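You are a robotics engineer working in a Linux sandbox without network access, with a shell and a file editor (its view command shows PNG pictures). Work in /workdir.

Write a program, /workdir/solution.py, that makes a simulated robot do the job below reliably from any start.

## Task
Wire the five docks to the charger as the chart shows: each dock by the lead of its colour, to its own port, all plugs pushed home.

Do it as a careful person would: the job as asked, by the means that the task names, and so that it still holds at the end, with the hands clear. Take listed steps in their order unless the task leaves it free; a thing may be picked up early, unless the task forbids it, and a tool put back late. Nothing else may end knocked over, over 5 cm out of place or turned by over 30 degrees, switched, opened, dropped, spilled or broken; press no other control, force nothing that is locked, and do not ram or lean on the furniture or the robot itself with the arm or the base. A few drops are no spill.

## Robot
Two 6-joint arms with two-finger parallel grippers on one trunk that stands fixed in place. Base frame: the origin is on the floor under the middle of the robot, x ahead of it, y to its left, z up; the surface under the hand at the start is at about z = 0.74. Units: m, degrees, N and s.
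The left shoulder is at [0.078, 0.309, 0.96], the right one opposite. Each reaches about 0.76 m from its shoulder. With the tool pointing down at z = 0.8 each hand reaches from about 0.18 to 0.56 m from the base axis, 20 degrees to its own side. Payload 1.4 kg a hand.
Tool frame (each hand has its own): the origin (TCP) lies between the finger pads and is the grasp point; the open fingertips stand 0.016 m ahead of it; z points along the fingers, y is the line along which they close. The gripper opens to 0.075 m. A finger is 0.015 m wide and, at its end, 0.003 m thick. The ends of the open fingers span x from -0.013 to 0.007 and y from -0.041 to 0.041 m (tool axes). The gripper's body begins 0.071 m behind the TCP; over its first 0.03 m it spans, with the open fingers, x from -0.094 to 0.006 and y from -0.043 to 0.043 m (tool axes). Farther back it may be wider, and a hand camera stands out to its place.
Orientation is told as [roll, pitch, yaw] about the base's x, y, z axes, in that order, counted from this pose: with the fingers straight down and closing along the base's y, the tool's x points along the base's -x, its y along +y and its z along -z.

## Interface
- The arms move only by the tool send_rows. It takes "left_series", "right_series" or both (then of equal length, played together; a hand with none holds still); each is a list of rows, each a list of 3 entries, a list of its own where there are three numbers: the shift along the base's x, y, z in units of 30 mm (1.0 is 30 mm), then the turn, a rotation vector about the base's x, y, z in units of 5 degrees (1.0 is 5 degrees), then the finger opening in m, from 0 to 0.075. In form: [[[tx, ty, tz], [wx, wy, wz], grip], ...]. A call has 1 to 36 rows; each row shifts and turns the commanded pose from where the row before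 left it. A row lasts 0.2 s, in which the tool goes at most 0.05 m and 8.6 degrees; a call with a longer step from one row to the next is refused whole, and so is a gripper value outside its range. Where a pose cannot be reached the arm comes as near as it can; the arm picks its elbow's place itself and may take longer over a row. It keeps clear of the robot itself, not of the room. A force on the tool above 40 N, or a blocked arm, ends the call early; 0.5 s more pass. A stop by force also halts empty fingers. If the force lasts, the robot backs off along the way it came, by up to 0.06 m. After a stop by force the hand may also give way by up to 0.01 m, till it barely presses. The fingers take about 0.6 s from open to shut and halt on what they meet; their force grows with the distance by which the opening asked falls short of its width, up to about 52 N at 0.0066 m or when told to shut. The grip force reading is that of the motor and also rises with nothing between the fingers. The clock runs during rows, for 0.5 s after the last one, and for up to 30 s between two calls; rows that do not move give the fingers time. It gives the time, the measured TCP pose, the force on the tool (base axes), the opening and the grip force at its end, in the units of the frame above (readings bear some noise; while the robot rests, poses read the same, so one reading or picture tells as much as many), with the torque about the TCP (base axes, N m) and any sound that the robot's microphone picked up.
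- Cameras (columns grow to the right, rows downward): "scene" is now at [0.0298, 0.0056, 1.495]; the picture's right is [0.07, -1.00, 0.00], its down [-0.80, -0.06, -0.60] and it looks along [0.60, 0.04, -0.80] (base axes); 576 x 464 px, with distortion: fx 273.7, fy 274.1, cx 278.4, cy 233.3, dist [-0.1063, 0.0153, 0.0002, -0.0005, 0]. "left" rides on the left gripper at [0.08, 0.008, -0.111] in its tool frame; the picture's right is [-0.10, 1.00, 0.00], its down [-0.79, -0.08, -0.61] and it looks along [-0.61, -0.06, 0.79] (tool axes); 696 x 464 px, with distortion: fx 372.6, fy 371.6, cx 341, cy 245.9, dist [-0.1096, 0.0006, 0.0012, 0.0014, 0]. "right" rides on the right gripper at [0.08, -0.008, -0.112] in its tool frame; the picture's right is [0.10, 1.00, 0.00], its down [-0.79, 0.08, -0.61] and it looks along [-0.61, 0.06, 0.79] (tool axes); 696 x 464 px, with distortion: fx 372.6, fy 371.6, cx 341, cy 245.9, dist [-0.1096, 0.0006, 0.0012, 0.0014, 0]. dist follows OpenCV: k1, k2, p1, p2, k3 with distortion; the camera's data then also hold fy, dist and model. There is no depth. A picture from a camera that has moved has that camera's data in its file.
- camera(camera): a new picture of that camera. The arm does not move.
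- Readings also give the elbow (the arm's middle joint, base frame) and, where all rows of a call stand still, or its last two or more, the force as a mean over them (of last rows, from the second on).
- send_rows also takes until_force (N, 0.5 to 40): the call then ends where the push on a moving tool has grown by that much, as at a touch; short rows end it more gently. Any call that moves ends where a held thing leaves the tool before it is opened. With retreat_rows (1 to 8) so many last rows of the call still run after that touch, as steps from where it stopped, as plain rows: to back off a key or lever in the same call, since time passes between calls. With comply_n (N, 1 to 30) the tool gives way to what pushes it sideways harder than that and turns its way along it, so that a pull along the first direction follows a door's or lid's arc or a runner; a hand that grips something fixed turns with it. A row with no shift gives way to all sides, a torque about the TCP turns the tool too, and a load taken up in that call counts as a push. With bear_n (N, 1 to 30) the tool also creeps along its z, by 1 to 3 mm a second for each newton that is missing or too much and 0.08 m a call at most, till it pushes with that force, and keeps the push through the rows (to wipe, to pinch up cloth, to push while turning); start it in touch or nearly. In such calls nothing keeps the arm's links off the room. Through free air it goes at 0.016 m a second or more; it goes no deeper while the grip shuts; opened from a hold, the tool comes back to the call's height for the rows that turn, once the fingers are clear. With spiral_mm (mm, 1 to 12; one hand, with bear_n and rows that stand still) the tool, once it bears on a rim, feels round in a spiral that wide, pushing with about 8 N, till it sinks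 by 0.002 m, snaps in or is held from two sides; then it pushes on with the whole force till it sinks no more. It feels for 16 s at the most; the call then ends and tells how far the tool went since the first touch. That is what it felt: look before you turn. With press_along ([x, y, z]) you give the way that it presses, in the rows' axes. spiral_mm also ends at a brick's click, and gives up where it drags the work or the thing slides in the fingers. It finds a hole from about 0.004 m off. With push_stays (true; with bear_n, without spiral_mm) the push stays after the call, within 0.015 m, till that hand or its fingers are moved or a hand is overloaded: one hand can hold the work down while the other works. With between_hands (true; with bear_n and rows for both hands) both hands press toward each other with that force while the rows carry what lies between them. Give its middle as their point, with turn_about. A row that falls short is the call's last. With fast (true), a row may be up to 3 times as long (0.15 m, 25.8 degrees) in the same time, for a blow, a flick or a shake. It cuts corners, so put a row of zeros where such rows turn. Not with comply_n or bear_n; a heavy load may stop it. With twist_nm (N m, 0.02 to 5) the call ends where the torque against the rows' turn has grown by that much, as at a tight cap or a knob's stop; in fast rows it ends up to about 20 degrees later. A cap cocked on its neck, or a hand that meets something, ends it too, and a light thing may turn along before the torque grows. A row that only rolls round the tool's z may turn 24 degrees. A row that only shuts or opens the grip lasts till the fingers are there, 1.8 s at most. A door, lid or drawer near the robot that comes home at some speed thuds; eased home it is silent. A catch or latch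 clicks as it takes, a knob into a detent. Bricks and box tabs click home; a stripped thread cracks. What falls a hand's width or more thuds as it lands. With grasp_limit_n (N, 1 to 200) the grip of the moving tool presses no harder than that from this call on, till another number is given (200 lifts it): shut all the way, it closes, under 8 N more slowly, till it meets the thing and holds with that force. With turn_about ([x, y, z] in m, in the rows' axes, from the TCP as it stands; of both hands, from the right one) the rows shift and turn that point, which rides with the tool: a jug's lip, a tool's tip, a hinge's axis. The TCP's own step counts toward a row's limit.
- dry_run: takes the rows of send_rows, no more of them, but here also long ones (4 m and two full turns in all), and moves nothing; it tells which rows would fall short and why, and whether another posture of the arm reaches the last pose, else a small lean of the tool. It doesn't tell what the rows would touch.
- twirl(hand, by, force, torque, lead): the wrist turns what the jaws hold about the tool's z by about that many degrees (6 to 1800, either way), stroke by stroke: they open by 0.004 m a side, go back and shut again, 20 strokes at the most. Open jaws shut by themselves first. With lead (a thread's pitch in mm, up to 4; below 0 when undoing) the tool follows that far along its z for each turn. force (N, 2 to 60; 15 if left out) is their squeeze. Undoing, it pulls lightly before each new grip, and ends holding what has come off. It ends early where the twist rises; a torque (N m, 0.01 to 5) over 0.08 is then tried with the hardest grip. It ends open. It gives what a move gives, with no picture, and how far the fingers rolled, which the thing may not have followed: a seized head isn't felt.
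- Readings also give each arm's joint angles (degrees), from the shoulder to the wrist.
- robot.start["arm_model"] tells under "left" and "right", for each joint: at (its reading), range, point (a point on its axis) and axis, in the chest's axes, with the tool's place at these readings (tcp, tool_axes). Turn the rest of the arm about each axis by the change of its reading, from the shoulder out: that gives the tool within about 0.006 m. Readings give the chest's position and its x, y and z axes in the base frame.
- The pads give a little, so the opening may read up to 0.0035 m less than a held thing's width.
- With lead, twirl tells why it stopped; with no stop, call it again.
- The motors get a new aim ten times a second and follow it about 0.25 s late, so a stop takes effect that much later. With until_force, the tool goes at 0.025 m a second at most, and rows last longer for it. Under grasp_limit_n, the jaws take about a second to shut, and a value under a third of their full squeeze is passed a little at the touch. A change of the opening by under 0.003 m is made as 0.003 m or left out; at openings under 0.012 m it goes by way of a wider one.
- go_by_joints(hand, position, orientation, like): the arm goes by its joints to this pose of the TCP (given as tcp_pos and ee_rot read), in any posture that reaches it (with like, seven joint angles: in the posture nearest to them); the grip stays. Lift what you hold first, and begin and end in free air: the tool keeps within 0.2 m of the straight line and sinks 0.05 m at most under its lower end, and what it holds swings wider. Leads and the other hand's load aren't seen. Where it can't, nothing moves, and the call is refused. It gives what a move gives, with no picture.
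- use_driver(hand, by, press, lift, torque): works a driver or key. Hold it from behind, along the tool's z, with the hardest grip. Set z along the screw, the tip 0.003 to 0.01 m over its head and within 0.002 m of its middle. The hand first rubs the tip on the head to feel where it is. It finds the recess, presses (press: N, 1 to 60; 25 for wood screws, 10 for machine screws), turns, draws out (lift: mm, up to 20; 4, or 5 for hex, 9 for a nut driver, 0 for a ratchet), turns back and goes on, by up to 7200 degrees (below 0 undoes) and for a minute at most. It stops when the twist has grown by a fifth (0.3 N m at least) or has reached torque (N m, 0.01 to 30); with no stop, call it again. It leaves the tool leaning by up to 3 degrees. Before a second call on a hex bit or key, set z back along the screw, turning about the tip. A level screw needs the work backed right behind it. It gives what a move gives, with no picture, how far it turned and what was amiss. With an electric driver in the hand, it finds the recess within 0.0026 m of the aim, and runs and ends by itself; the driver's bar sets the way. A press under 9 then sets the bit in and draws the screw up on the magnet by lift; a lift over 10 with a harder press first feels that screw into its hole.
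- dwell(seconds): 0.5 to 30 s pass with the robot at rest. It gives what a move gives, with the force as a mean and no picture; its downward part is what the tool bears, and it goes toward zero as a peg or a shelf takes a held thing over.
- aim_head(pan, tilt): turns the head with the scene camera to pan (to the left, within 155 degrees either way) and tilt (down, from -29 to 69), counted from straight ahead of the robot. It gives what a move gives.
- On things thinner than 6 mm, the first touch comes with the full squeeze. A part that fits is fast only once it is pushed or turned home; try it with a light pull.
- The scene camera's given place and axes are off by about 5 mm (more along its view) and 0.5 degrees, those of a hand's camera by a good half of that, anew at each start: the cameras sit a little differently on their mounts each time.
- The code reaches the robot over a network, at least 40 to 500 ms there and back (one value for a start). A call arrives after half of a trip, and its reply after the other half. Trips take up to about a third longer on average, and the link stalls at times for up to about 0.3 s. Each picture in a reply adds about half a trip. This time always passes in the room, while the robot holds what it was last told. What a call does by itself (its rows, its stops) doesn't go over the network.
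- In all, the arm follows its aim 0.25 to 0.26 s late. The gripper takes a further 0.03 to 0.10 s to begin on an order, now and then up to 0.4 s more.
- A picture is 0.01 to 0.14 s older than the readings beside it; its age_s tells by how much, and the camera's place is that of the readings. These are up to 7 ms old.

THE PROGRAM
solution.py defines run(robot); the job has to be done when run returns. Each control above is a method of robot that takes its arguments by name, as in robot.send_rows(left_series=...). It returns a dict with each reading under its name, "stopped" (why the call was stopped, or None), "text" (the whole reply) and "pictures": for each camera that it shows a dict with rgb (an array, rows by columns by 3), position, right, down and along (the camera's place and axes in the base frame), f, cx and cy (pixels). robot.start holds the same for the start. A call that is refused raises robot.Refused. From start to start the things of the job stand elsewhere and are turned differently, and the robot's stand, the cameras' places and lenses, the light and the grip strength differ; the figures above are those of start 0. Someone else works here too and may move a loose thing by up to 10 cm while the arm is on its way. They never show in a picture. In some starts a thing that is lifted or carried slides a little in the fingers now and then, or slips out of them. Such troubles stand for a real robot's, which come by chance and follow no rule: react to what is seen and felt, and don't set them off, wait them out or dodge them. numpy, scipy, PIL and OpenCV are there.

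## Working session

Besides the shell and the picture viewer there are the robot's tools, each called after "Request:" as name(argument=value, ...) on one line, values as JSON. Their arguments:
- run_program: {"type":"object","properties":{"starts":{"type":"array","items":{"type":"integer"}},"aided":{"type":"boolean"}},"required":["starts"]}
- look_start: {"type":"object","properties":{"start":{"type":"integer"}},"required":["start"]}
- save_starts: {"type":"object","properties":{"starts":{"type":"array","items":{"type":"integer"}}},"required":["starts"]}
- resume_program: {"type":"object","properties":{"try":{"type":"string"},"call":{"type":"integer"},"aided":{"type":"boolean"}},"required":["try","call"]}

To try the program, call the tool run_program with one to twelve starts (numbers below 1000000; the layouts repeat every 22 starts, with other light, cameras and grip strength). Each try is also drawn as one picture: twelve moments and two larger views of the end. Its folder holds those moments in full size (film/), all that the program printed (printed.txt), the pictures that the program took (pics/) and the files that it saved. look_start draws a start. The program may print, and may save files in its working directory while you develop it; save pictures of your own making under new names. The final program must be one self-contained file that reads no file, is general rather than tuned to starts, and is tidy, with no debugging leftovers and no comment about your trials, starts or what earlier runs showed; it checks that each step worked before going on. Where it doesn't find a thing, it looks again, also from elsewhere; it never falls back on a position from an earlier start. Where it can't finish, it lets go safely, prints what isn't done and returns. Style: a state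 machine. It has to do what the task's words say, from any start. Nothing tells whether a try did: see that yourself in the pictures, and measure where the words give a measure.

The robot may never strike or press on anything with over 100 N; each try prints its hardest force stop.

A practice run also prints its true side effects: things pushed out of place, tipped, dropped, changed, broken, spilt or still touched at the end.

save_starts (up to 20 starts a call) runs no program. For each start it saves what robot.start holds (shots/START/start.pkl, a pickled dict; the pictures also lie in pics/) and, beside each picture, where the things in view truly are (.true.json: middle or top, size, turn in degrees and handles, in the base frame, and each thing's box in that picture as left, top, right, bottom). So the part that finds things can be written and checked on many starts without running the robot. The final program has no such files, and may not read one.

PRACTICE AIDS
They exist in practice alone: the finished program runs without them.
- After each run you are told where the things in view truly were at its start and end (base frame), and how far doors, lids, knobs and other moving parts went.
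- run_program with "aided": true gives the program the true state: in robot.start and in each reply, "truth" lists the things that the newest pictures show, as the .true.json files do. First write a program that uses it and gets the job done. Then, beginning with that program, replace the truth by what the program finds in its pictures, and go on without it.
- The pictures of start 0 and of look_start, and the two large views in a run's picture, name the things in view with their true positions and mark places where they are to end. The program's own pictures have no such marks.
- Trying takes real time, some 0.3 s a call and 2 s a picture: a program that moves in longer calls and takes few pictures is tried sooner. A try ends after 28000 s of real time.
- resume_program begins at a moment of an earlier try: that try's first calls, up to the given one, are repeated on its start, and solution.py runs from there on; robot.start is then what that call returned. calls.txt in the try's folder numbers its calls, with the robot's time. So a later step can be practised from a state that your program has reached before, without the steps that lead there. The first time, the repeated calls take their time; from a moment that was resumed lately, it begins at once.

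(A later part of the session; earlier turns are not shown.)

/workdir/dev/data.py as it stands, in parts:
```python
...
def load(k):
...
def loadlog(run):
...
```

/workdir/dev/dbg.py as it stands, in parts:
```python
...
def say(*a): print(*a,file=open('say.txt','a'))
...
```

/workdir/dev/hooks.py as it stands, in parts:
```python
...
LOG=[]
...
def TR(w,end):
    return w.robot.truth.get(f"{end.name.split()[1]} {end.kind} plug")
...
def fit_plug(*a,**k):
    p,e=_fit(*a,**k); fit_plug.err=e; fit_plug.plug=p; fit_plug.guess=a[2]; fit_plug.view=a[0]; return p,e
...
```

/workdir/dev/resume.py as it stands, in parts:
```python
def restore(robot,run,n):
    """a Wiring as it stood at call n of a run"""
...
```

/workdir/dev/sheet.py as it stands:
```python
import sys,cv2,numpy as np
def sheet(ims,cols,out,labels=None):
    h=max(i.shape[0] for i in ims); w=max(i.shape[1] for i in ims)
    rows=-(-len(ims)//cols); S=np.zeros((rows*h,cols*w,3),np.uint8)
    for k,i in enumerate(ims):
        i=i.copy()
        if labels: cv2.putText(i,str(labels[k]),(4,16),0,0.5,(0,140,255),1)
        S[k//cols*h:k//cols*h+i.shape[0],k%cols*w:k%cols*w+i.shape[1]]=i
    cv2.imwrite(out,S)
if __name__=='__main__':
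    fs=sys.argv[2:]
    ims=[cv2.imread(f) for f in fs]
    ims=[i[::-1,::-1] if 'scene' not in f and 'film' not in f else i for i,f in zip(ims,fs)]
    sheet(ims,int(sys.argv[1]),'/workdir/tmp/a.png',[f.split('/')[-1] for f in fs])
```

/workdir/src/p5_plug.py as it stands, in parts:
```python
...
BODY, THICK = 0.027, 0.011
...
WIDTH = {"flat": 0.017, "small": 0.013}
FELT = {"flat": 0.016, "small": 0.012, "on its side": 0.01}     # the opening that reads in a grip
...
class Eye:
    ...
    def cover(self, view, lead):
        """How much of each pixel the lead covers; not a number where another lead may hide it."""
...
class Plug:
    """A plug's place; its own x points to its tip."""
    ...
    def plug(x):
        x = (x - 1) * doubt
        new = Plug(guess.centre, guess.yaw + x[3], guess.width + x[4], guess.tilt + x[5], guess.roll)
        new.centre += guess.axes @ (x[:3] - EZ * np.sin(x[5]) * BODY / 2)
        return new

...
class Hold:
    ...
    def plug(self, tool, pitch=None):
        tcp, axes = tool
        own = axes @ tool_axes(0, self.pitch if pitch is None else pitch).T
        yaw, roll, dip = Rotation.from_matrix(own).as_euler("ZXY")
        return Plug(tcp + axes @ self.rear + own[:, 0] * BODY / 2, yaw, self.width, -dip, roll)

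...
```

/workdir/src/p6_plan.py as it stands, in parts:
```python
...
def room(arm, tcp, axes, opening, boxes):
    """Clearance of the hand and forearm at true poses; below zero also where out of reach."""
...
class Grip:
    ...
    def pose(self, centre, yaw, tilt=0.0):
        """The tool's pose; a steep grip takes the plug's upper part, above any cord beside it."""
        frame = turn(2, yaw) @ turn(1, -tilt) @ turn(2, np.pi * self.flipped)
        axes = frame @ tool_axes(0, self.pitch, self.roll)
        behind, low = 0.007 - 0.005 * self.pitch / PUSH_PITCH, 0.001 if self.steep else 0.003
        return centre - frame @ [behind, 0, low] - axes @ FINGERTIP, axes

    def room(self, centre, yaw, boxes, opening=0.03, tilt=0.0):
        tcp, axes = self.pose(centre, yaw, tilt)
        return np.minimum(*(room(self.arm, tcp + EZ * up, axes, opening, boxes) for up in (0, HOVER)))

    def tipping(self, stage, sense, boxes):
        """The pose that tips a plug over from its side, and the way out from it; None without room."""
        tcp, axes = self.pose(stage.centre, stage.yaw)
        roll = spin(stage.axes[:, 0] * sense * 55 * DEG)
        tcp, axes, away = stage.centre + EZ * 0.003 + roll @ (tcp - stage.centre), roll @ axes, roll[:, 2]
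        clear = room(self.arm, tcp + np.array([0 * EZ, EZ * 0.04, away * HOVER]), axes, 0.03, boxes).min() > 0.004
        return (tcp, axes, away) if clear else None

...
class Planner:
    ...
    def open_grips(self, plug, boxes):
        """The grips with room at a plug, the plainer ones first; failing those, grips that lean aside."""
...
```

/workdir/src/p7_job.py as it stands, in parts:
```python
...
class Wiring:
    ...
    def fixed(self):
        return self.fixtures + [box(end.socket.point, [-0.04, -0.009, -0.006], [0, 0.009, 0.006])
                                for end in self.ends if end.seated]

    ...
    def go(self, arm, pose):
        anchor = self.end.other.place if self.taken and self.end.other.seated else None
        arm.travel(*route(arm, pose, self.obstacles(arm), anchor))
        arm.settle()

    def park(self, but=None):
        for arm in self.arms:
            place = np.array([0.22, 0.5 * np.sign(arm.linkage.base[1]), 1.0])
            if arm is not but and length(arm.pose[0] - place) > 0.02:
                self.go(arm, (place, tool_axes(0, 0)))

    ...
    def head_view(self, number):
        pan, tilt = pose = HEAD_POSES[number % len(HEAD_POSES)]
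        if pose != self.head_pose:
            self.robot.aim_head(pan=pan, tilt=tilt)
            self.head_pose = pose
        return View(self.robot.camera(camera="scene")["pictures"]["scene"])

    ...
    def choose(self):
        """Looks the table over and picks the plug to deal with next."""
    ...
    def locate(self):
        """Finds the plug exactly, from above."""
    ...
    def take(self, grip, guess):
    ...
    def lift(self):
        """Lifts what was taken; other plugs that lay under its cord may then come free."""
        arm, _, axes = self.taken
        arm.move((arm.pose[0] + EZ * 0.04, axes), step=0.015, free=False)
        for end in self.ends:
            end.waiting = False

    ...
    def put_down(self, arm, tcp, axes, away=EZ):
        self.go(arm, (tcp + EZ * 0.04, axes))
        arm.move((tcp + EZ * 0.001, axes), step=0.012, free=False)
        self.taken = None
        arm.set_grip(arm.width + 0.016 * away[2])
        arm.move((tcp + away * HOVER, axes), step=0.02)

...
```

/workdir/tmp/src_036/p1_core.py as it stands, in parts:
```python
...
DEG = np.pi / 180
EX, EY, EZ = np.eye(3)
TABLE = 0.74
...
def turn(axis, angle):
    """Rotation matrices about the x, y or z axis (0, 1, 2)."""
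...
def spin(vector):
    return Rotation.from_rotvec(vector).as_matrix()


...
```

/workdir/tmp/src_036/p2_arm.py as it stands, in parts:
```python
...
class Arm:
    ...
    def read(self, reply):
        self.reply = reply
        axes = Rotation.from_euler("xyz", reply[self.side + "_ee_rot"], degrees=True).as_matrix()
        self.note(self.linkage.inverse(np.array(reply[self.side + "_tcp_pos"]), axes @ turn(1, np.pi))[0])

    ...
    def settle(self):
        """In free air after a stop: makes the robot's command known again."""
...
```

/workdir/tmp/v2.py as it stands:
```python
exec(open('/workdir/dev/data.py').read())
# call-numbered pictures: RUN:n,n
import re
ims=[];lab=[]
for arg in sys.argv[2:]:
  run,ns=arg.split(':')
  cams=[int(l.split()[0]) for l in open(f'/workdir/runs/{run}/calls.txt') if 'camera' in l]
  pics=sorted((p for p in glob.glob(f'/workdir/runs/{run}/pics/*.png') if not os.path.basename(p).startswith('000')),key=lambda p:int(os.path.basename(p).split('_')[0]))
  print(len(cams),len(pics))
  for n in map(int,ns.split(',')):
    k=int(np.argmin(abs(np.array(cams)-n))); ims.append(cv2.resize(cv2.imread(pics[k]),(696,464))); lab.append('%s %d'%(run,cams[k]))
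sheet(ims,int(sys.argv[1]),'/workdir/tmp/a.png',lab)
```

```bash
cd /workdir; cat > tmp/r1.py <<'E'
import pickle,sys
for run,name in (('041_start8','yellow'),('041_start3','blue')):
    D=pickle.load(open(f'/workdir/runs/{run}/log.pkl','rb'))
    for r in D['log']:
        if r['what']=='head':
            o=[]
            for k in('small','flat'):
                t=r['all'].get(f'{name} {k} plug')
                o.append(t and (t['centre'],t['yaw'],t['tilt'],round((t['foot_top_z'][1]-t['foot_top_z'][0])*1e3)))
            print(run,r['n'],*o)
E
python3 tmp/r1.py; python3 tmp/v2.py 3 041_start8:132,146,158,194,207,243,266,289; cat dev/dbg.py
```

```text
041_start8 61 ([0.324, -0.118, 0.745], -180.0, 90, 11) ([0.301, 0.368, 0.745], 11.0, 90, 11)
041_start8 97 ([0.324, -0.121, 0.745], 179.0, 90, 11) ([0.301, 0.368, 0.745], 11.0, 90, 11)
041_start8 132 ([0.367, -0.229, 0.746], -149.0, 86, 15) ([0.308, 0.254, 0.745], 5.0, 90, 11)
041_start8 146 ([0.316, -0.215, 0.746], -176.0, 90, 12) ([0.307, 0.269, 0.745], -1.0, 90, 11)
041_start8 169 ([0.336, -0.27, 0.748], -144.0, 90, 16) ([0.312, 0.202, 0.745], 6.0, 90, 11)
041_start8 180 ([0.335, -0.27, 0.748], -145.0, 90, 16) ([0.312, 0.202, 0.745], 6.0, 90, 11)
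041_start8 194 ([0.295, -0.209, 0.747], 160.0, 90, 14) ([0.307, 0.213, 0.745], -4.0, 90, 11)
041_start8 218 ([0.32, -0.337, 0.749], -150.0, 90, 17) ([0.31, 0.129, 0.745], 4.0, 90, 11)
041_start8 229 ([0.319, -0.338, 0.749], -150.0, 90, 17) ([0.31, 0.129, 0.745], 4.0, 90, 11)
041_start8 243 ([0.31, -0.251, 0.747], -175.0, 90, 13) ([0.309, 0.131, 0.745], -1.0, 90, 11)
041_start8 266 ([0.361, -0.389, 0.747], -131.0, 90, 14) ([0.316, 0.061, 0.746], 1.0, 88, 12)
041_start8 289 ([0.361, -0.448, 0.746], -155.0, 90, 13) ([0.324, 0.019, 0.75], -6.0, 90, 20)
041_start8 323 ([0.361, -0.448, 0.746], -155.0, 90, 13) ([0.324, 0.019, 0.75], -6.0, 90, 20)
041_start8 337 ([0.335, -0.225, 0.746], 161.0, 90, 13) ([0.334, 0.257, 0.749], 68.0, 87, 19)
041_start8 351 ([0.335, -0.225, 0.746], 161.0, 90, 13) ([0.334, 0.257, 0.749], 68.0, 87, 19)
041_start8 378 ([0.347, -0.191, 0.747], -175.0, 90, 13) ([0.333, 0.256, 0.749], 38.0, 88, 19)
041_start8 401 ([0.347, -0.191, 0.747], -175.0, 90, 14) ([0.333, 0.256, 0.749], 39.0, 88, 19)
041_start8 421 ([0.347, -0.191, 0.747], -175.0, 90, 14) ([0.333, 0.256, 0.749], 39.0, 88, 19)
041_start8 446 ([0.347, -0.191, 0.747], -175.0, 90, 14) ([0.333, 0.256, 0.749], 35.0, 88, 19)
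041_start8 460 ([0.351, -0.188, 0.748], -179.0, 90, 17) ([0.359, 0.273, 0.745], 6.0, 90, 11)
041_start8 484 ([0.351, -0.188, 0.748], -179.0, 90, 17) ([0.359, 0.273, 0.745], 6.0, 90, 11)
041_start8 508 ([0.351, -0.188, 0.748], -179.0, 90, 17) ([0.359, 0.273, 0.745], 6.0, 90, 11)
041_start8 552 ([0.374, -0.163, 0.748], 162.0, 77, 21) ([0.501, 0.145, 0.774], -90.0, 91, 12)
041_start8 565 ([0.374, -0.163, 0.748], 162.0, 77, 21) ([0.501, 0.145, 0.774], -90.0, 91, 12)
041_start3 63 ([0.394, -0.11, 0.745], -178.0, 90, 11) ([0.378, 0.382, 0.745], 2.0, 90, 11)
041_start3 83 ([0.394, -0.11, 0.745], -178.0, 90, 11) ([0.378, 0.382, 0.745], 2.0, 90, 11)
041_start3 125 ([0.394, -0.11, 0.745], -178.0, 90, 11) ([0.378, 0.382, 0.745], 2.0, 90, 11)
041_start3 142 ([0.394, -0.11, 0.745], -178.0, 90, 11) ([0.378, 0.382, 0.745], 2.0, 90, 11)
041_start3 159 ([0.395, -0.11, 0.745], 179.0, 90, 11) ([0.372, 0.33, 0.746], -31.0, 88, 12)
041_start3 173 ([0.395, -0.11, 0.745], 176.0, 90, 11) ([0.372, 0.331, 0.746], -32.0, 88, 12)
041_start3 187 ([0.395, -0.11, 0.745], 176.0, 90, 11) ([0.372, 0.331, 0.746], -32.0, 88, 12)
041_start3 227 ([0.395, -0.11, 0.745], 176.0, 90, 11) ([0.372, 0.331, 0.746], -32.0, 88, 12)
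041_start3 265 ([0.396, -0.111, 0.745], 171.0, 90, 11) ([0.375, 0.34, 0.745], -21.0, 90, 11)
041_start3 276 ([0.396, -0.111, 0.745], 171.0, 90, 11) ([0.375, 0.34, 0.745], -21.0, 90, 11)
041_start3 291 ([0.396, -0.111, 0.745], 171.0, 90, 11) ([0.375, 0.34, 0.745], -21.0, 90, 11)
041_start3 331 ([0.396, -0.112, 0.745], 171.0, 90, 11) ([0.375, 0.341, 0.745], -22.0, 90, 11)
041_start3 354 ([0.395, -0.112, 0.745], 171.0, 90, 11) ([0.375, 0.341, 0.745], -22.0, 90, 11)
041_start3 370 ([0.37, -0.055, 0.747], 159.0, 82, 17) ([0.364, 0.386, 0.745], 14.0, 90, 11)
041_start3 394 ([0.354, -0.05, 0.748], 175.0, 90, 17) ([0.365, 0.382, 0.745], 18.0, 90, 11)
041_start3 405 ([0.353, -0.051, 0.748], 174.0, 90, 17) ([0.365, 0.382, 0.745], 18.0, 90, 11)
041_start3 421 ([0.302, 0.198, 0.748], 62.0, 90, 16) ([0.425, 0.286, 0.745], 36.0, 90, 11)
041_start3 425 ([0.302, 0.198, 0.748], 62.0, 90, 16) ([0.425, 0.286, 0.745], 36.0, 90, 11)
041_start3 436 ([0.302, 0.198, 0.748], 62.0, 90, 16) ([0.425, 0.286, 0.745], 37.0, 90, 11)
041_start3 450 ([0.358, 0.218, 0.749], 56.0, 90, 17) ([0.439, 0.27, 0.745], 23.0, 90, 11)
041_start3 461 ([0.358, 0.217, 0.749], 56.0, 90, 17) ([0.439, 0.27, 0.745], 23.0, 90, 11)
041_start3 476 ([0.405, 0.114, 0.75], -20.0, 69, 26) ([0.437, 0.227, 0.745], 0.0, 90, 11)
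041_start3 490 ([0.456, 0.182, 0.748], -120.0, 90, 16) ([0.359, 0.599, 0.745], -36.0, 90, 11)
041_start3 501 ([0.457, 0.183, 0.748], -118.0, 90, 16) ([0.359, 0.599, 0.745], -36.0, 90, 11)
041_start3 512 ([0.458, 0.184, 0.748], -117.0, 90, 16) ([0.359, 0.599, 0.745], -36.0, 90, 11)
041_start3 526 ([0.392, 0.228, 0.746], -100.0, 90, 13) ([0.356, 0.606, 0.745], -33.0, 90, 11)
041_start3 539 ([0.394, 0.226, 0.746], -101.0, 90, 13) ([0.356, 0.606, 0.745], -33.0, 90, 11)
041_start3 564 ([0.388, 0.206, 0.747], -101.0, 90, 15) ([0.355, 0.611, 0.745], -22.0, 90, 11)
041_start3 584 ([0.422, 0.141, 0.747], -32.0, 96, 16) ([0.499, 0.131, 0.774], -90.0, 91, 13)
041_start3 604 ([0.422, 0.141, 0.747], -32.0, 96, 16) ([0.499, 0.131, 0.774], -90.0, 91, 13)
041_start3 645 ([0.422, 0.141, 0.747], -32.0, 96, 16) ([0.499, 0.131, 0.774], -90.0, 91, 13)
041_start3 691 ([0.422, 0.141, 0.747], -32.0, 96, 16) ([0.499, 0.131, 0.774], -90.0, 91, 13)
041_start3 712 ([0.422, 0.141, 0.747], -32.0, 96, 16) ([0.499, 0.131, 0.774], -90.0, 91, 13)
148 148

import pickle, copy
np.set_printoptions(precision=4,suppress=True,linewidth=220)
def say(*a): print(*a,file=open('say.txt','a'))
class Rec:
    """robot wrapper: counts calls, keeps truth"""
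    def __init__(s,robot): s.r=robot; s.start=robot.start; s.Refused=robot.Refused; s.n=0; s.clock=0; s.truth={}; s.log=[]; s.pics=[]
    def __getattr__(s,name):
        f=getattr(s.r,name)
        def g(**k):
            r=f(**k); s.n+=1; s.clock=r.get('clock',s.clock)
            for t in r.get('truth') or []: s.truth[t['name']]=t
            if r.get('stopped'): say('STOP',r['stopped'])
            if r.get('heard'): say('HEARD',r['heard'])
            return r
        return g
def tr(robot,name):
    t=robot.truth.get(name)
    if t: say('   truth',name,t['centre'],t['yaw'],t['tilt'])
    return t
def go(A,p,R,tag='go',**k):
    p=np.array(p,float); A.move((p,R),**k); rep(A,p,R,tag)
def rep(A,p,R,tag):
    pp,RR=A.pose; say(tag,A.side,'#%d'%A.robot.n,p,'err',((pp-p)*1e3).round(1),(spin_between(RR,R)/DEG).round(1),'F',A.reply[A.side+'_contact_force'],'w',A.width)
def T(y,p,r=0): return tool_axes(y*DEG,p*DEG,r*DEG)
CAL0={'left': [-0.000715, -0.013241, 0.008592, -0.010227, 0.003539, -0.018569, 0.003173, -0.001595, 0.000231, -0.004638, -0.014363, -0.000589, 0.004551, 0.001162, 0.001274, 0.00384, 0.001396, 0.000524, 0.0, 0.001745, 0.0, -0.0, 0.001242, 0.000614, 0.005619, 0.000425, 0.0], 'right': [-0.001831, -0.015819, -0.002902, 0.088681, -0.005294, 0.072135, 0.028257, -0.003252, -0.004753, -3e-05, -0.010557, -0.000781, -9.1e-05, 0.002093, 0.001332, 0.00384, 0.001396, 0.000524, 0.0, 0.001745, 0.0, 0.0, 0.001738, 0.003448, 0.007808, -0.000311, 0.0]}
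```

View /workdir/tmp/a.png

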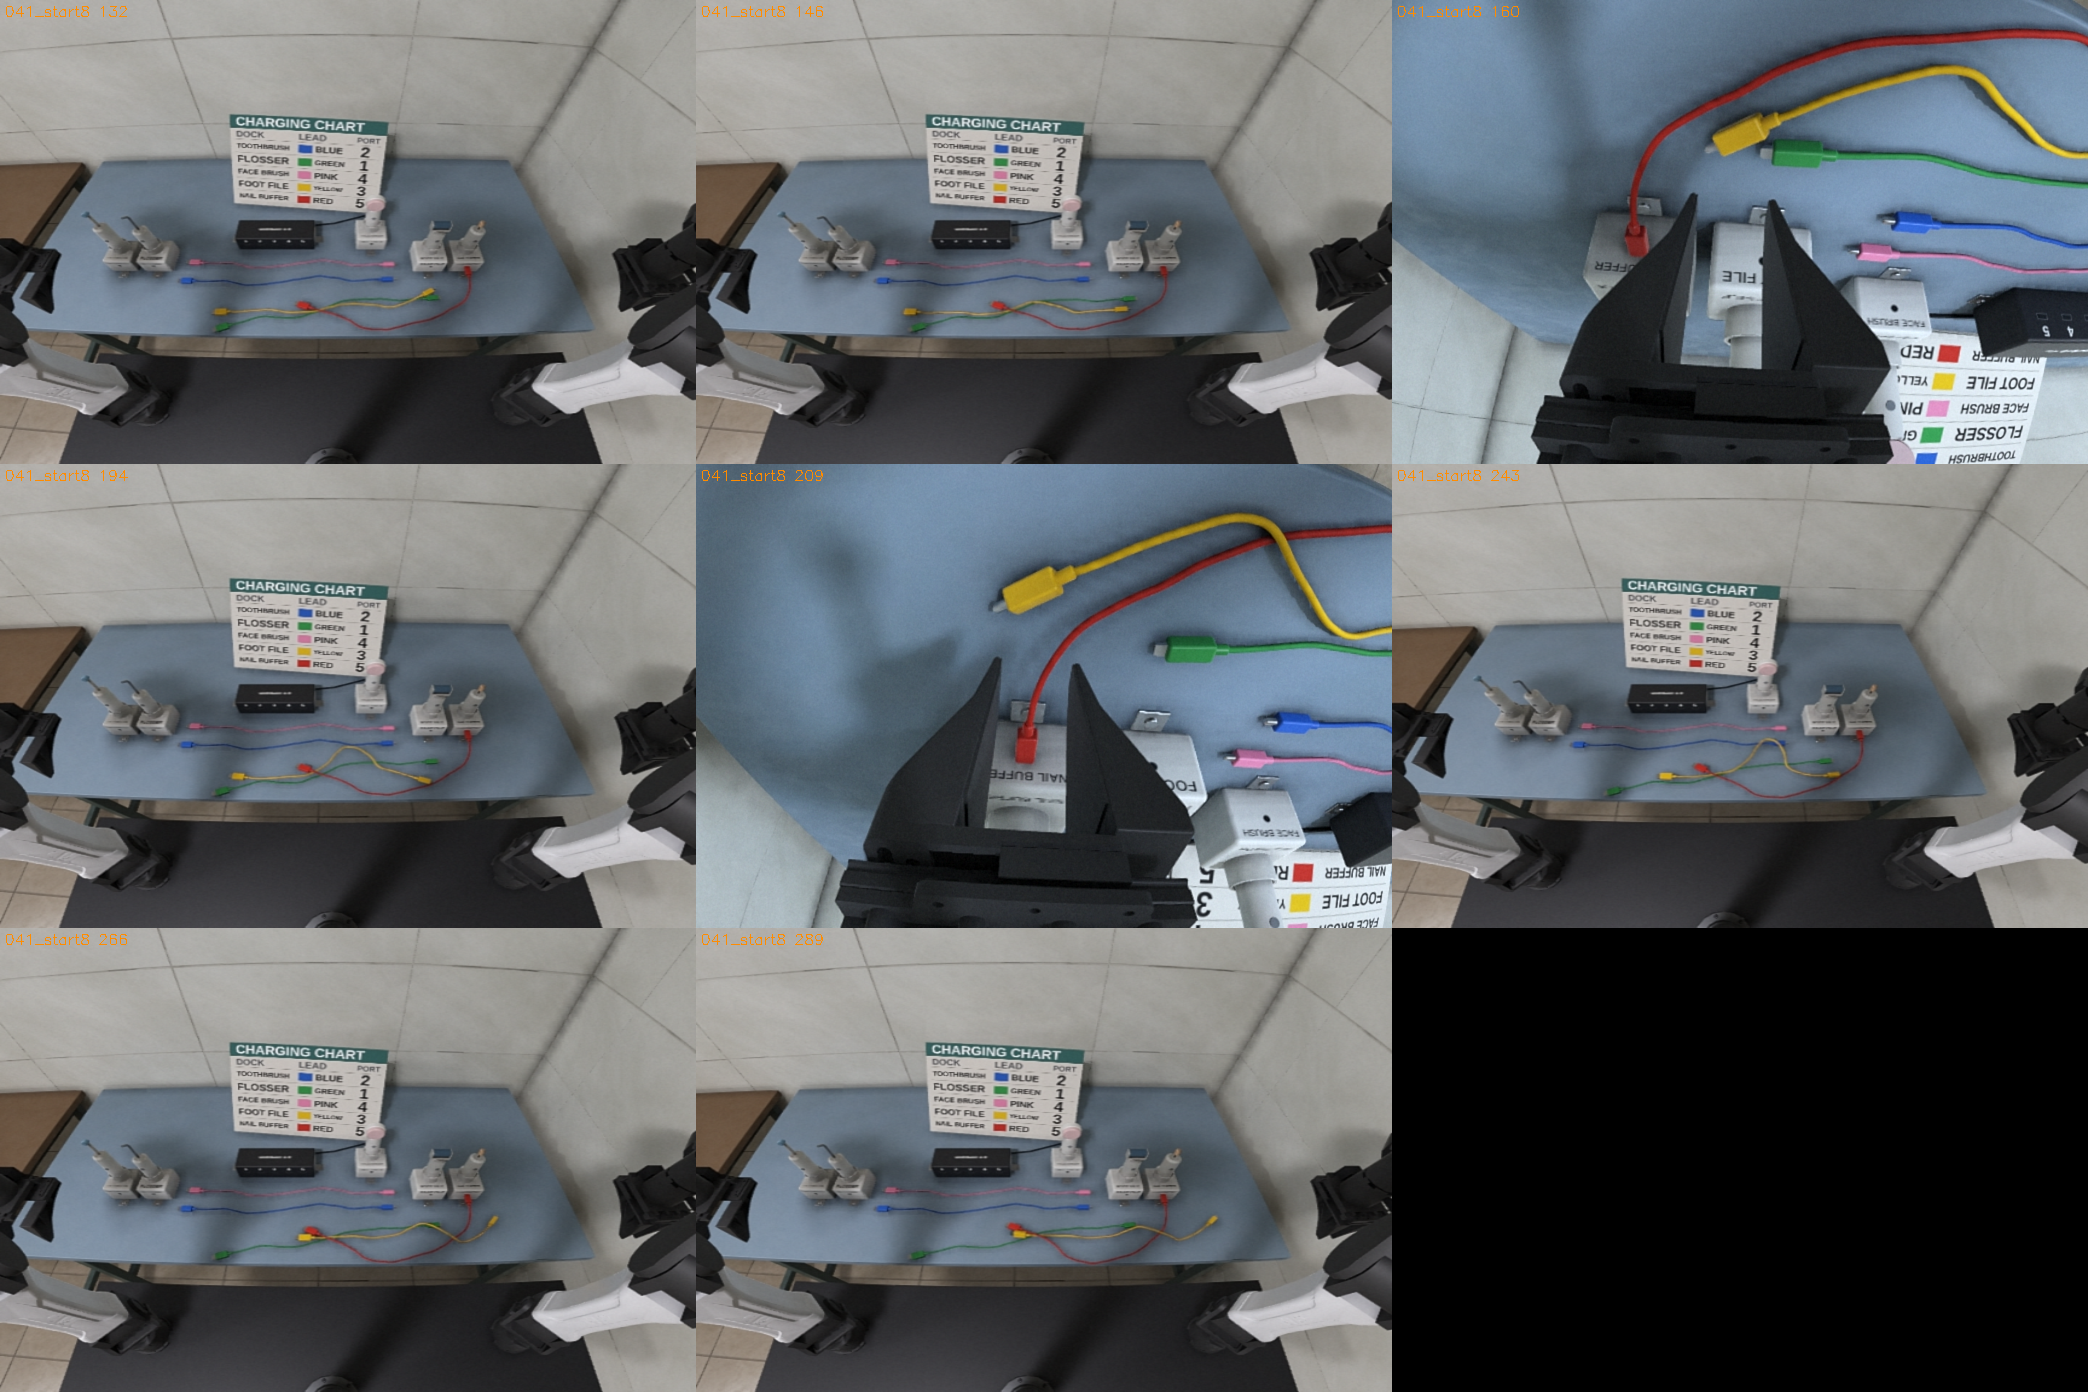

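```bash
cd /workdir; cp -r src tmp/src_041; cat > tmp/r2.py <<'E'
exec(open('/workdir/dev/data.py').read())
import re,time
Plug.axes=property(lambda s: turn(2,s.yaw)@turn(1,-s.tilt)@turn(0,s.roll))
def rolls(view,cover,guess,width,glare):
    out=[]
    for roll in np.arange(-75,91,15)*DEG:
        z=TABLE+(width*abs(np.sin(roll))+THICK*abs(np.cos(roll)))/2
        g=Plug(np.r_[guess.centre[:2],z],guess.yaw,width,0,roll)
        p,e=fit_plug(view,cover,g,[0.003,0.005,0.001,3*DEG,0.0003,0],glare)
        out.append(e)
    return np.array(out)
for run in sys.argv[1:]:
    D=loadlog(run); top=None
    W=[float(x) for x in re.findall(r' low .*width ([\d.]+)',open(f'/workdir/runs/{run}/say.txt').read())]
    k=0
    for r in D['log']:
        if r['what']=='top': top=r
        if r['what']!='low': continue
        w=W[k]; k+=1
        t=top['truth']; h=t and round((t['foot_top_z'][1]-t['foot_top_z'][0])*1e3)
        if abs(w-FELT[r['kind']])<0.0007 and k%4: continue
        v=r['view']; pitch=np.arccos(-v.tool[1][2,2])/DEG
        t0=time.time()
        E=rolls(v,D['eye'][r['side']].cover(v,r['lead']),r['guess'],WIDTH[r['kind']],False)
        print(run,r['n'],r['kind'],'pitch %2.0f'%pitch,'w %.1f'%(w*1e3),'h',h,'tilt',t and t['tilt']-90,'best',-75+15*E.argmin(),(E*100).round().astype(int),'%.1fs'%(time.time()-t0))
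E
python3 tmp/r2.py 041_start3 041_start8 036_start13 036_start14 036_start18
```

```text
041_start3 136 flat pitch  0 w 16.0 h 11 tilt 0 best 0 [ 6  3  3  3  2  1  2  3  3  3  8 11] 2.4s
041_start3 169 flat pitch  0 w 17.5 h 12 tilt -2 best 0 [ 6  3  3  2  1  1  1  2  2  3  7 10] 2.1s
041_start3 212 flat pitch 43 w 16.0 h 13 tilt -3 best 0 [15 12  8  6  4  3  5  7  8  8 11 14] 3.0s
041_start3 272 flat pitch  0 w 22.6 h 11 tilt 0 best 0 [ 4  2  2  2  1  1  1  2  2  3  6 10] 2.2s
041_start3 299 flat pitch  0 w 16.0 h 11 tilt 0 best 0 [ 6  3  3  3  1  1  2  3  3  3  7 11] 2.4s
041_start3 390 small pitch 43 w 15.6 h 17 tilt 0 best 30 [17 16 16 17 19 18 14 13 14 17 20 21] 3.9s
041_start3 401 small pitch  0 w 15.6 h 17 tilt 0 best 45 [3 1 1 1 2 2 1 1 1 1 4 7] 2.2s
041_start3 432 small pitch 12 w 16.0 h 16 tilt 0 best -30 [ 7  3  2  1  1  2  2  1  2  2  5 11] 2.8s
041_start3 457 small pitch 12 w 15.6 h 17 tilt 0 best -15 [4 1 1 1 1 1 1 1 1 1 2 6] 2.9s
041_start3 484 flat pitch  0 w 16.0 h 11 tilt 0 best 0 [ 6  3  4  3  2  1  2  3  3  3  7 11] 2.9s
041_start3 497 small pitch 43 w 15.2 h 16 tilt 0 best 30 [ 9  6  4  7  9  8  5  2  3  7 11 10] 2.6s
041_start3 508 small pitch 15 w 14.8 h 16 tilt 0 best 30 [3 2 2 2 4 3 2 1 1 3 6 7] 2.2s
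041_start3 534 small pitch 43 w 10.1 h 13 tilt 0 best 90 [11 14 15 13  8  6 11 14 14 11  7  5] 3.4s
041_start3 549 small pitch 28 w 10.1 h 13 tilt 0 best 90 [ 7 12 14 11  5  2  7 12 13 10  4  1] 2.6s
041_start3 560 small pitch 42 w 10.1 h 16 tilt 0 best 75 [17 18 17 12  8 12 15 16 15 10  6 12] 3.1s
041_start3 612 flat pitch 43 w 16.0 h 12 tilt -1 best 0 [15 11  8  8  6  4  5  7  8 11 16 16] 3.9s
041_start8 118 small pitch 28 w 11.8 h 12 tilt -2 best 0 [3 4 6 5 3 1 2 5 6 5 2 4] 1.8s
041_start8 129 small pitch 28 w 25.2 h 15 tilt -4 best 0 [3 5 6 5 3 1 3 5 5 4 3 5] 2.1s
041_start8 165 small pitch 43 w 15.2 h 16 tilt 0 best 30 [9 5 5 5 6 7 4 2 3 5 7 9] 2.4s
041_start8 176 small pitch 15 w 15.2 h 16 tilt 0 best 30 [4 2 2 2 3 3 1 1 1 2 3 7] 2.4s
041_start8 214 small pitch 43 w 15.2 h 17 tilt 0 best 45 [14 10  8  6  8 11  9  6  3  4  8 14] 2.7s
041_start8 225 small pitch  0 w 15.5 h 17 tilt 0 best 45 [4 2 1 1 2 2 2 1 1 1 3 7] 2.1s
041_start8 251 small pitch  1 w 10.4 h 13 tilt 0 best 90 [ 5 11 12 10  5  2  5  9 11  9  4  1] 2.8s
041_start8 262 small pitch 43 w 10.0 h 14 tilt 0 best 90 [10 13 13 11  7  6  8 11 12 10  5  5] 3.5s
041_start8 274 small pitch  0 w 10.0 h 14 tilt 0 best 90 [ 4  9 11  9  5  2  5  9 10  9  4  1] 2.3s
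041_start8 285 small pitch 42 w 10.0 h 13 tilt 0 best 90 [10 14 16 14 10  7  8 12 14 13  9  5] 3.7s
041_start8 298 small pitch 33 w 11.8 h 11 tilt 0 best 0 [4 3 5 5 3 1 2 3 4 4 2 3] 2.4s
041_start8 360 flat pitch 43 w 15.9 h 14 tilt -4 best 0 [16 15 10  7  6  6  8  8 10 11 14 18] 3.0s
041_start8 469 small pitch 43 w 11.8 h 16 tilt -7 best 15 [ 7  7  7  7  8  7  5  6  7  8 11  9] 2.9s
036_start13 130 small pitch 43 w 12.0 h 11 tilt 0 best 0 [5 5 6 5 3 2 3 5 6 5 3 4] 3.7s
036_start13 203 flat pitch 43 w 16.1 h 11 tilt 0 best 0 [14  8  6  5  4  2  4  6  7  7 10 14] 4.1s
036_start13 293 flat pitch  0 w 10.1 h 17 tilt 0 best 90 [ 9 18 22 21 16 10 19 22 21 16  6  1] 3.6s
036_start13 304 flat pitch 43 w 10.1 h 17 tilt 0 best 90 [14 18 22 23 20 17 19 22 23 20 14 13] 5.0s
036_start13 316 flat pitch  0 w 10.0 h 17 tilt 0 best 90 [10 18 22 22 16 11 19 22 21 16  5  1] 3.6s
036_start13 327 flat pitch 43 w 10.2 h 17 tilt 0 best 90 [12 17 20 21 18 14 16 19 19 16 12 12] 5.3s
036_start13 339 flat pitch  0 w 10.1 h 17 tilt 0 best 90 [10 19 22 22 17 11 20 23 22 17  6  1] 3.7s
036_start13 350 flat pitch 43 w 10.2 h 17 tilt 0 best 90 [ 9 15 19 19 16 14 17 20 19 14  8  6] 4.0s
036_start13 362 flat pitch 15 w 10.1 h 17 tilt 0 best 90 [10 19 22 22 17 12 19 22 21 16  6  1] 3.7s
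036_start13 398 small pitch 43 w 12.0 h 11 tilt 0 best 0 [6 7 7 6 4 4 5 6 7 6 6 7] 2.5s
036_start14 141 flat pitch  8 w 29.2 h 11 tilt 0 best 0 [7 3 3 4 3 1 2 4 5 4 5 9] 2.4s
036_start14 201 flat pitch 43 w 16.0 h 11 tilt 0 best 0 [15  9  7  6  4  3  4  6  7  7 10 14] 2.7s
036_start14 267 small pitch  0 w 25.1 h 11 tilt 0 best 0 [2 3 3 2 2 1 2 3 3 2 1 3] 1.6s
036_start14 277 small pitch  0 w 25.1 h 11 tilt 0 best 0 [2 3 3 3 2 1 2 3 3 2 1 3] 1.8s
036_start14 297 small pitch  1 w 25.1 h 11 tilt 0 best 0 [2 3 3 2 2 1 2 3 3 2 1 3] 1.6s
036_start14 307 small pitch  0 w 25.1 h 11 tilt 0 best 0 [2 3 3 2 2 1 2 3 3 2 1 3] 1.5s
036_start14 327 small pitch  0 w 25.1 h 11 tilt 0 best 0 [2 3 3 3 2 1 2 3 3 2 1 3] 1.6s
036_start14 337 small pitch  0 w 25.0 h 11 tilt 0 best 0 [2 3 3 3 2 1 2 3 3 2 1 3] 1.6s
036_start14 357 small pitch  0 w 25.1 h 11 tilt 0 best 0 [2 3 3 3 2 1 2 3 3 2 1 3] 1.4s
036_start14 367 small pitch  1 w 25.1 h 11 tilt 0 best 0 [2 3 3 3 2 1 2 3 3 2 1 3] 1.5s
036_start14 389 small pitch  1 w 25.2 h 11 tilt 0 best 0 [2 4 5 4 2 1 2 4 4 3 2 4] 1.7s
036_start14 399 small pitch  0 w 25.1 h 11 tilt 0 best 0 [2 4 5 4 2 1 2 4 4 3 2 4] 1.7s
036_start14 444 flat pitch 43 w 10.2 h 17 tilt 0 best -75 [17 19 24 25 23 20 22 26 26 29 26 22] 4.1s
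036_start14 456 flat pitch  1 w 10.1 h 17 tilt 0 best 90 [ 9 18 21 21 16 11 19 22 21 16  6  1] 3.1s
036_start14 467 flat pitch 43 w 10.2 h 17 tilt 0 best 90 [14 18 21 22 19 16 17 21 22 18 14 13] 4.0s
036_start14 479 flat pitch  0 w 10.1 h 17 tilt 0 best 90 [10 18 22 22 17 11 19 23 22 17  6  1] 3.0s
036_start14 490 flat pitch 43 w 10.1 h 20 tilt 0 best 60 [26 27 26 25 23 23 23 20 15 11 13 19] 3.8s
036_start14 502 flat pitch 14 w 10.2 h 17 tilt 0 best 90 [10 18 22 21 17 11 19 22 21 16  6  1] 3.1s
036_start14 514 flat pitch 43 w 16.1 h 11 tilt 0 best 15 [15 12 10 10  8  7  5  7  8 11 18 15] 3.1s
036_start18 116 small pitch 43 w 12.0 h 18 tilt -9 best 45 [15 13 11  9 10 12 12 10  9  9 10 14] 2.4s
036_start18 189 flat pitch  0 w 16.0 h 11 tilt 0 best 0 [ 5  3  4  4  2  1  2  4  3  3  7 10] 2.4s
036_start18 203 flat pitch  1 w 17.6 h 11 tilt 0 best 0 [ 7  3  2  2  1  1  1  2  2  2  4 10] 2.1s
036_start18 260 flat pitch  0 w 16.1 h 11 tilt 0 best 0 [ 5  3  3  3  1  1  1  2  2  3  7 10] 2.3s
036_start18 326 small pitch  0 w 25.1 h 11 tilt 0 best 0 [2 4 5 4 2 1 2 4 5 3 2 3] 1.4s
036_start18 336 small pitch  0 w 25.1 h 11 tilt 0 best 0 [2 4 4 3 2 1 2 4 4 3 2 3] 1.3s
036_start18 392 flat pitch 43 w 10.2 h 17 tilt 0 best -75 [14 19 23 24 21 18 21 24 28 21 23 21] 3.8s
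036_start18 404 flat pitch 14 w 10.1 h 17 tilt 0 best 90 [ 9 17 21 21 16 11 18 22 20 16  6  1] 3.3s
036_start18 415 flat pitch 43 w 10.2 h 17 tilt 0 best 90 [13 19 23 23 21 18 20 24 22 17  9  6] 3.8s
036_start18 427 flat pitch 15 w 9.9 h 17 tilt 0 best 90 [ 8 17 21 21 16 11 19 22 21 17  7  1] 3.3s
036_start18 438 flat pitch 43 w 10.2 h 17 tilt 0 best 90 [10 17 21 21 18 16 19 22 22 16  7  2] 4.1s
036_start18 450 flat pitch 28 w 9.9 h 17 tilt 0 best 90 [ 9 16 20 20 15 12 18 21 21 16  6  1] 3.5s
036_start18 461 flat pitch 43 w 10.2 h 19 tilt 0 best -75 [ 4  8 12 14 12  9  9 12 13 11  9  8] 3.6s
036_start18 506 small pitch 43 w 12.0 h 11 tilt 0 best 0 [4 6 7 6 3 2 4 6 6 5 4 5] 2.5s
```

```bash
cd /workdir; python3 dev/brief.py 036_start13 270 400 | cut -c1-300; python3 dev/brief.py 036_start14 425 530 | cut -c1-300;  python3 dev/brief.py 036_start18 375 490 | cut -c1-300; cat build.sh; ls runs/041_start8 | head; sed -n 283,292p runs/041_start8/calls.txt | cut -c1-120
```

```text
 recover#273 inspect#279 Bf 0.93 inf OUT Bf 0.91 inf OUT
Bf #285 at [0.349 0.545] yaw 30 w 11.8 grip left 0 stage [0.345 0.57] 75 low 0.01 0.0101
Bf #297 at [0.345 0.557] yaw 33 w 12.3 grip left 43 !! SETBACK the fingers closed to 0.0101 m on Bf low 0.08 0.0101 recover#304
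Bf #308 at [0.348 0.557] yaw 30 w 11.7 grip left 0 stage [0.39 0.6] 45 low 0.01 0.01
Bf #320 at [0.388 0.595] yaw 27 w 11.8 grip left 43 !! SETBACK the fingers closed to 0.0102 m on Bf low 0.06 0.0102 recover#327
Bf #331 at [0.388 0.595] yaw 26 w 11.4 grip left 0 stage [0.435 0.57] 30 low 0.01 0.0101
Bf #343 at [0.426 0.565] yaw 4 w 11.0 grip left 43 !! SETBACK the fingers closed to 0.0102 m on Bf low 0.02 0.0102 recover#350
Bf #354 at [0.426 0.567] yaw 5 w 11.0 grip left 15 stage [0.48 0.6] 30 low 0.02 0.0101
Bf #366 at [0.468 0.609] yaw 3 w 16.5 grip left 43 low 0.03 0.0159 align#377 [4.2 1.5] [0.2 0.7] push *snap
Gs #390 at [0.294 0.077] yaw -92 w 12.4 grip left 43 low 0.04 0.012 align#400 [0.9 2.4] [0.2 0.9]
 align#426 [0.6 -0.3] push *snap
Bf #436 at [0.409 0.495] yaw 42 w 12.4 grip left 43 land [3.2 0.3 0.2] fixed !! SETBACK the fingers closed to 0.0102 m on Bf low 0.10 0.0102 recover#444
Bf #448 at [0.412 0.496] yaw 39 w 12.3 grip left 0 stage [0.42 0.51] 60 low 0.01 0.0101
Bf #460 at [0.422 0.498] yaw 33 w 12.4 grip left 43 !! SETBACK the fingers closed to 0.0102 m on Bf low 0.08 0.0102 recover#467
Bf #471 at [0.422 0.5] yaw 29 w 12.0 grip left 0 stage [0.465 0.54] 45 low 0.01 0.0101
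Bf #483 at [0.466 0.535] yaw 24 w 13.3 grip left 43 !! SETBACK the fingers closed to 0.0101 m on Bf low 0.17 0.0101 recover#490
Bf #494 at [0.464 0.534] yaw 16 w 11.4 grip left 15 stage [0.525 0.54] 15 low 0.02 0.0102
Bf #506 at [0.517 0.543] yaw -2 w 16.6 grip left 43 low 0.07 0.0161 align#517 [-2.3 6] [3.9 -6.2] [-1.2 3.7] [-1.4 1.8] [0.2 0.4]
 align#375 [0.6 0.3] push *snap
Bf #385 at [0.402 0.64] yaw 43 w 12.4 grip left 43 !! SETBACK the fingers closed to 0.0102 m on Bf low 0.08 0.0102 recover#392
Bf #396 at [0.4 0.642] yaw 40 w 12.3 grip left 15 stage [0.39 0.66] 75 low 0.02 0.0101
Bf #408 at [0.395 0.658] yaw 50 w 13.7 grip left 43 !! SETBACK the fingers closed to 0.0102 m on Bf low 0.04 0.0102 recover#415
Bf #419 at [0.394 0.659] yaw 47 w 13.5 grip left 15 stage [0.435 0.69] 60 low 0.02 0.0099
Bf #431 at [0.443 0.681] yaw 44 w 15.1 grip left 43 !! SETBACK the fingers closed to 0.0102 m on Bf low 0.03 0.0102 recover#438
Bf #442 at [0.44 0.685] yaw 42 w 14.5 grip left 28 stage [0.495 0.69] 30 low 0.02 0.0099
Bf #454 at [0.496 0.687] yaw 29 w 14.9 grip left 43 !! SETBACK the fingers closed to 0.0102 m on Bf low 0.04 0.0102 recover#461
Bf #465 at [0.495 0.677] yaw 21 w 16.0 grip left 28 stage [0.51 0.63] 15 low 0.01 0.016
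Bf #477 at [0.507 0.63] yaw 9 w 16.0 grip left 43 low 0.02 0.0161 align#488 [0.1 0.3]
#!/bin/bash
cd /workdir
if [ "$1" = final ]; then cat src/p*.py > solution.py; else cat src/p*.py dev/dbg.py dev/hooks.py $1 > solution.py; fi
python3 -m py_compile solution.py
calls.txt
film
film.png
log.pkl
pics
printed.txt
say.txt
solution.py
283 578.1 s camera
284 580.5 s send_rows
285 582.0 s send_rows
286 584.1 s send_rows
287 585.8 s send_rows
288 589.4 s send_rows
289 589.5 s camera
290 594.3 s send_rows
291 594.3 s camera
292 601.2 s send_rows
```

```bash
cd /workdir; cat > dev/x2.py <<'E'

def run(robot):
    RUN,N,NAME,SEAT,MOVES='041_start8',289,'Ys',['Rs'],[(1,55),(1,55),(1,90),(1,90),(-1,90),(-1,55),(-1,55),(-1,90)]
    w=restore(robot,RUN,N)
    for a in w.arms: a.settle()
    for k in SEAT: w.by[k].seated=True
    w.head_pose=None; e=w.by[NAME]
    def H(tag):
        w.head_view(0); o=[]
        for x in (e,e.other):
            t=TR(w,x); o.append((t['centre'],t['yaw'],t['tilt']-90,round((t['foot_top_z'][1]-t['foot_top_z'][0])*1e3)))
        say('##',tag,*o)
    w.choose(); H('start')
    for sense,over in MOVES:
        w.end=e
        for _ in range(3):
            if w.locate()==w.plan: break
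            w.end=e
        grips=[g for g in w.planner.open_grips(e.plug,w.fixed()) if g.steep]
        st=Plug(e.plug.centre,e.plug.yaw,e.plug.width)
        g=next(g for g in grips if g.tipping(st,sense,w.fixed())); arm=g.arm; w.grip=g; w.stage=st
        try: w.take(g,e.plug)
        except Setback as s: say('  ',s)
        say('   grip',arm.side,g.pitch/DEG,g.flipped,'w',arm.width)
        w.taken=(arm,*arm.pose); w.lift()
        tcp,axes=g.pose(st.centre,st.yaw)
        if over>55:
            for up in (0.06,0.09,0.12):
                R=spin(st.axes[:,0]*sense*over*DEG); p=st.centre+EZ*up+R@(tcp-st.centre)
                rm=room(arm,p,R@axes,0.02,w.fixed()); say('   room',up,rm)
                if rm>0.005:
                    w.go(arm,(p,R@axes)); break
        w.put_down(arm,*g.tipping(st,sense,w.fixed())); w.park(); H((sense,over))
    pickle.dump(dict(log=LOG,models={a.side:a.model for a in w.arms},start=w.D['start'],eyes=w.D['eyes']),open('log.pkl','wb'))
E
./build.sh "dev/resume.py dev/x2.py"
```

```text
(no output)
```

Request:
resume_program(try="041_start8", call=289, aided=true)

```text
start 8: the program crashed; ended at 644 s after 31 calls; force stops 0; side effects: none; picture: runs/042_start8/film.png
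truly, at the start (base frame, m): blue lead middle [0.406, 0.111, 0.742]; blue flat plug middle [0.403, 0.357, 0.745], turned 1.0 degrees; blue small plug middle [0.409, -0.135, 0.745], turned -179.0 degrees; green lead middle [0.32, 0.006, 0.742]; green flat plug middle [0.265, 0.243, 0.745], turned 23.0 degrees; green small plug middle [0.35, -0.236, 0.745], turned -172.0 degrees; pink lead middle [0.462, 0.104, 0.742]; pink flat plug middle [0.465, 0.35, 0.745], turned -1.0 degrees; pink small plug middle [0.459, -0.142, 0.745], turned 179.0 degrees; yellow lead middle [0.319, 0.126, 0.743]; yellow flat plug middle [0.301, 0.368, 0.745], turned 11.0 degrees; yellow small plug middle [0.324, -0.118, 0.745], turned -180.0 degrees; red lead middle [0.362, 0.105, 0.742]; red flat plug middle [0.364, 0.351, 0.745], turned 0.0 degrees; red small plug middle [0.361, -0.14, 0.745], turned 180.0 degrees; cordless foot file middle [0.483, -0.24, 0.86], turned -90.0 degrees
truly, at the end (base frame, m): blue lead middle [0.406, 0.111, 0.742]; blue flat plug middle [0.403, 0.357, 0.745], turned 1.0 degrees; blue small plug middle [0.409, -0.135, 0.745], turned 179.0 degrees; green lead middle [0.316, 0.004, 0.742]; green flat plug middle [0.265, 0.245, 0.745], turned 18.0 degrees; green small plug middle [0.351, -0.238, 0.745], turned -176.0 degrees; pink lead middle [0.462, 0.104, 0.742]; pink flat plug middle [0.465, 0.35, 0.745], turned -1.0 degrees; pink small plug middle [0.459, -0.142, 0.745], turned 179.0 degrees; yellow lead middle [0.323, -0.222, 0.75]; yellow flat plug middle [0.325, 0.019, 0.75], turned -5.0 degrees; yellow small plug middle [0.369, -0.438, 0.746], turned -145.0 degrees; red lead middle [0.297, -0.179, 0.75]; red flat plug middle [0.347, 0.032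, 0.747], turned -25.0 degrees; red small plug middle [0.419, -0.33, 0.773], turned -91.0 degrees; cordless nail buffer middle [0.483, -0.33, 0.861], turned -90.0 degrees
Traceback (most recent call last):
  File "solution.py", line 2228, in run
    w.put_down(arm,*g.tipping(st,sense,w.fixed())); w.park(); H((sense,over))
    ~~~~~~~~~~^^^^^^^^^^^^^^^^^^^^^^^^^^^^^^^^^^^^
  File "solution.py", line 1734, in put_down
    arm.move((tcp + away * HOVER, axes), step=0.02)
    ~~~~~~~~^^^^^^^^^^^^^^^^^^^^^^^^^^^^^^^^^^^^^^^
  File "solution.py", line 381, in move
    self.travel(*self.sweep([self.pose, *poses], step, twist), hold=hold, free=free)
    ~~~~~~~~~~~^^^^^^^^^^^^^^^^^^^^^^^^^^^^^^^^^^^^^^^^^^^^^^^^^^^^^^^^^^^^^^^^^^^^^
  File "solution.py", line 386, in travel
    raise Setback(f"the {self.side} arm stopped: {stop}")
<run_path>.Setback: the right arm stopped: stopped in row 3 (right hand): the arm was blocked; the commanded pose is now the measured one
```

```bash
cd /workdir; cat runs/042_start8/say.txt; ls runs/042_start8/film
```

```text
## start ([0.361, -0.448, 0.746], -155.0, 0, 13) ([0.324, 0.019, 0.75], -6.0, 0, 20)
    land [-1.2 -0.4 -0.7] 
   grip right 0.0 False w 0.01
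## (1, 55) ([0.365, -0.443, 0.746], 144.0, 0, 13) ([0.325, 0.019, 0.75], -6.0, 0, 20)
    land [-0.5 -0.7  0.3] 
   grip right 0.0 False w 0.01
STOP stopped in row 3 (right hand): the arm was blocked; the commanded pose is now the measured one
00_0s.png
01_26s.png
02_63s.png
03_87s.png
04_121s.png
05_176s.png
06_224s.png
07_320s.png
08_396s.png
09_496s.png
10_593s.png
11_644s.png
```

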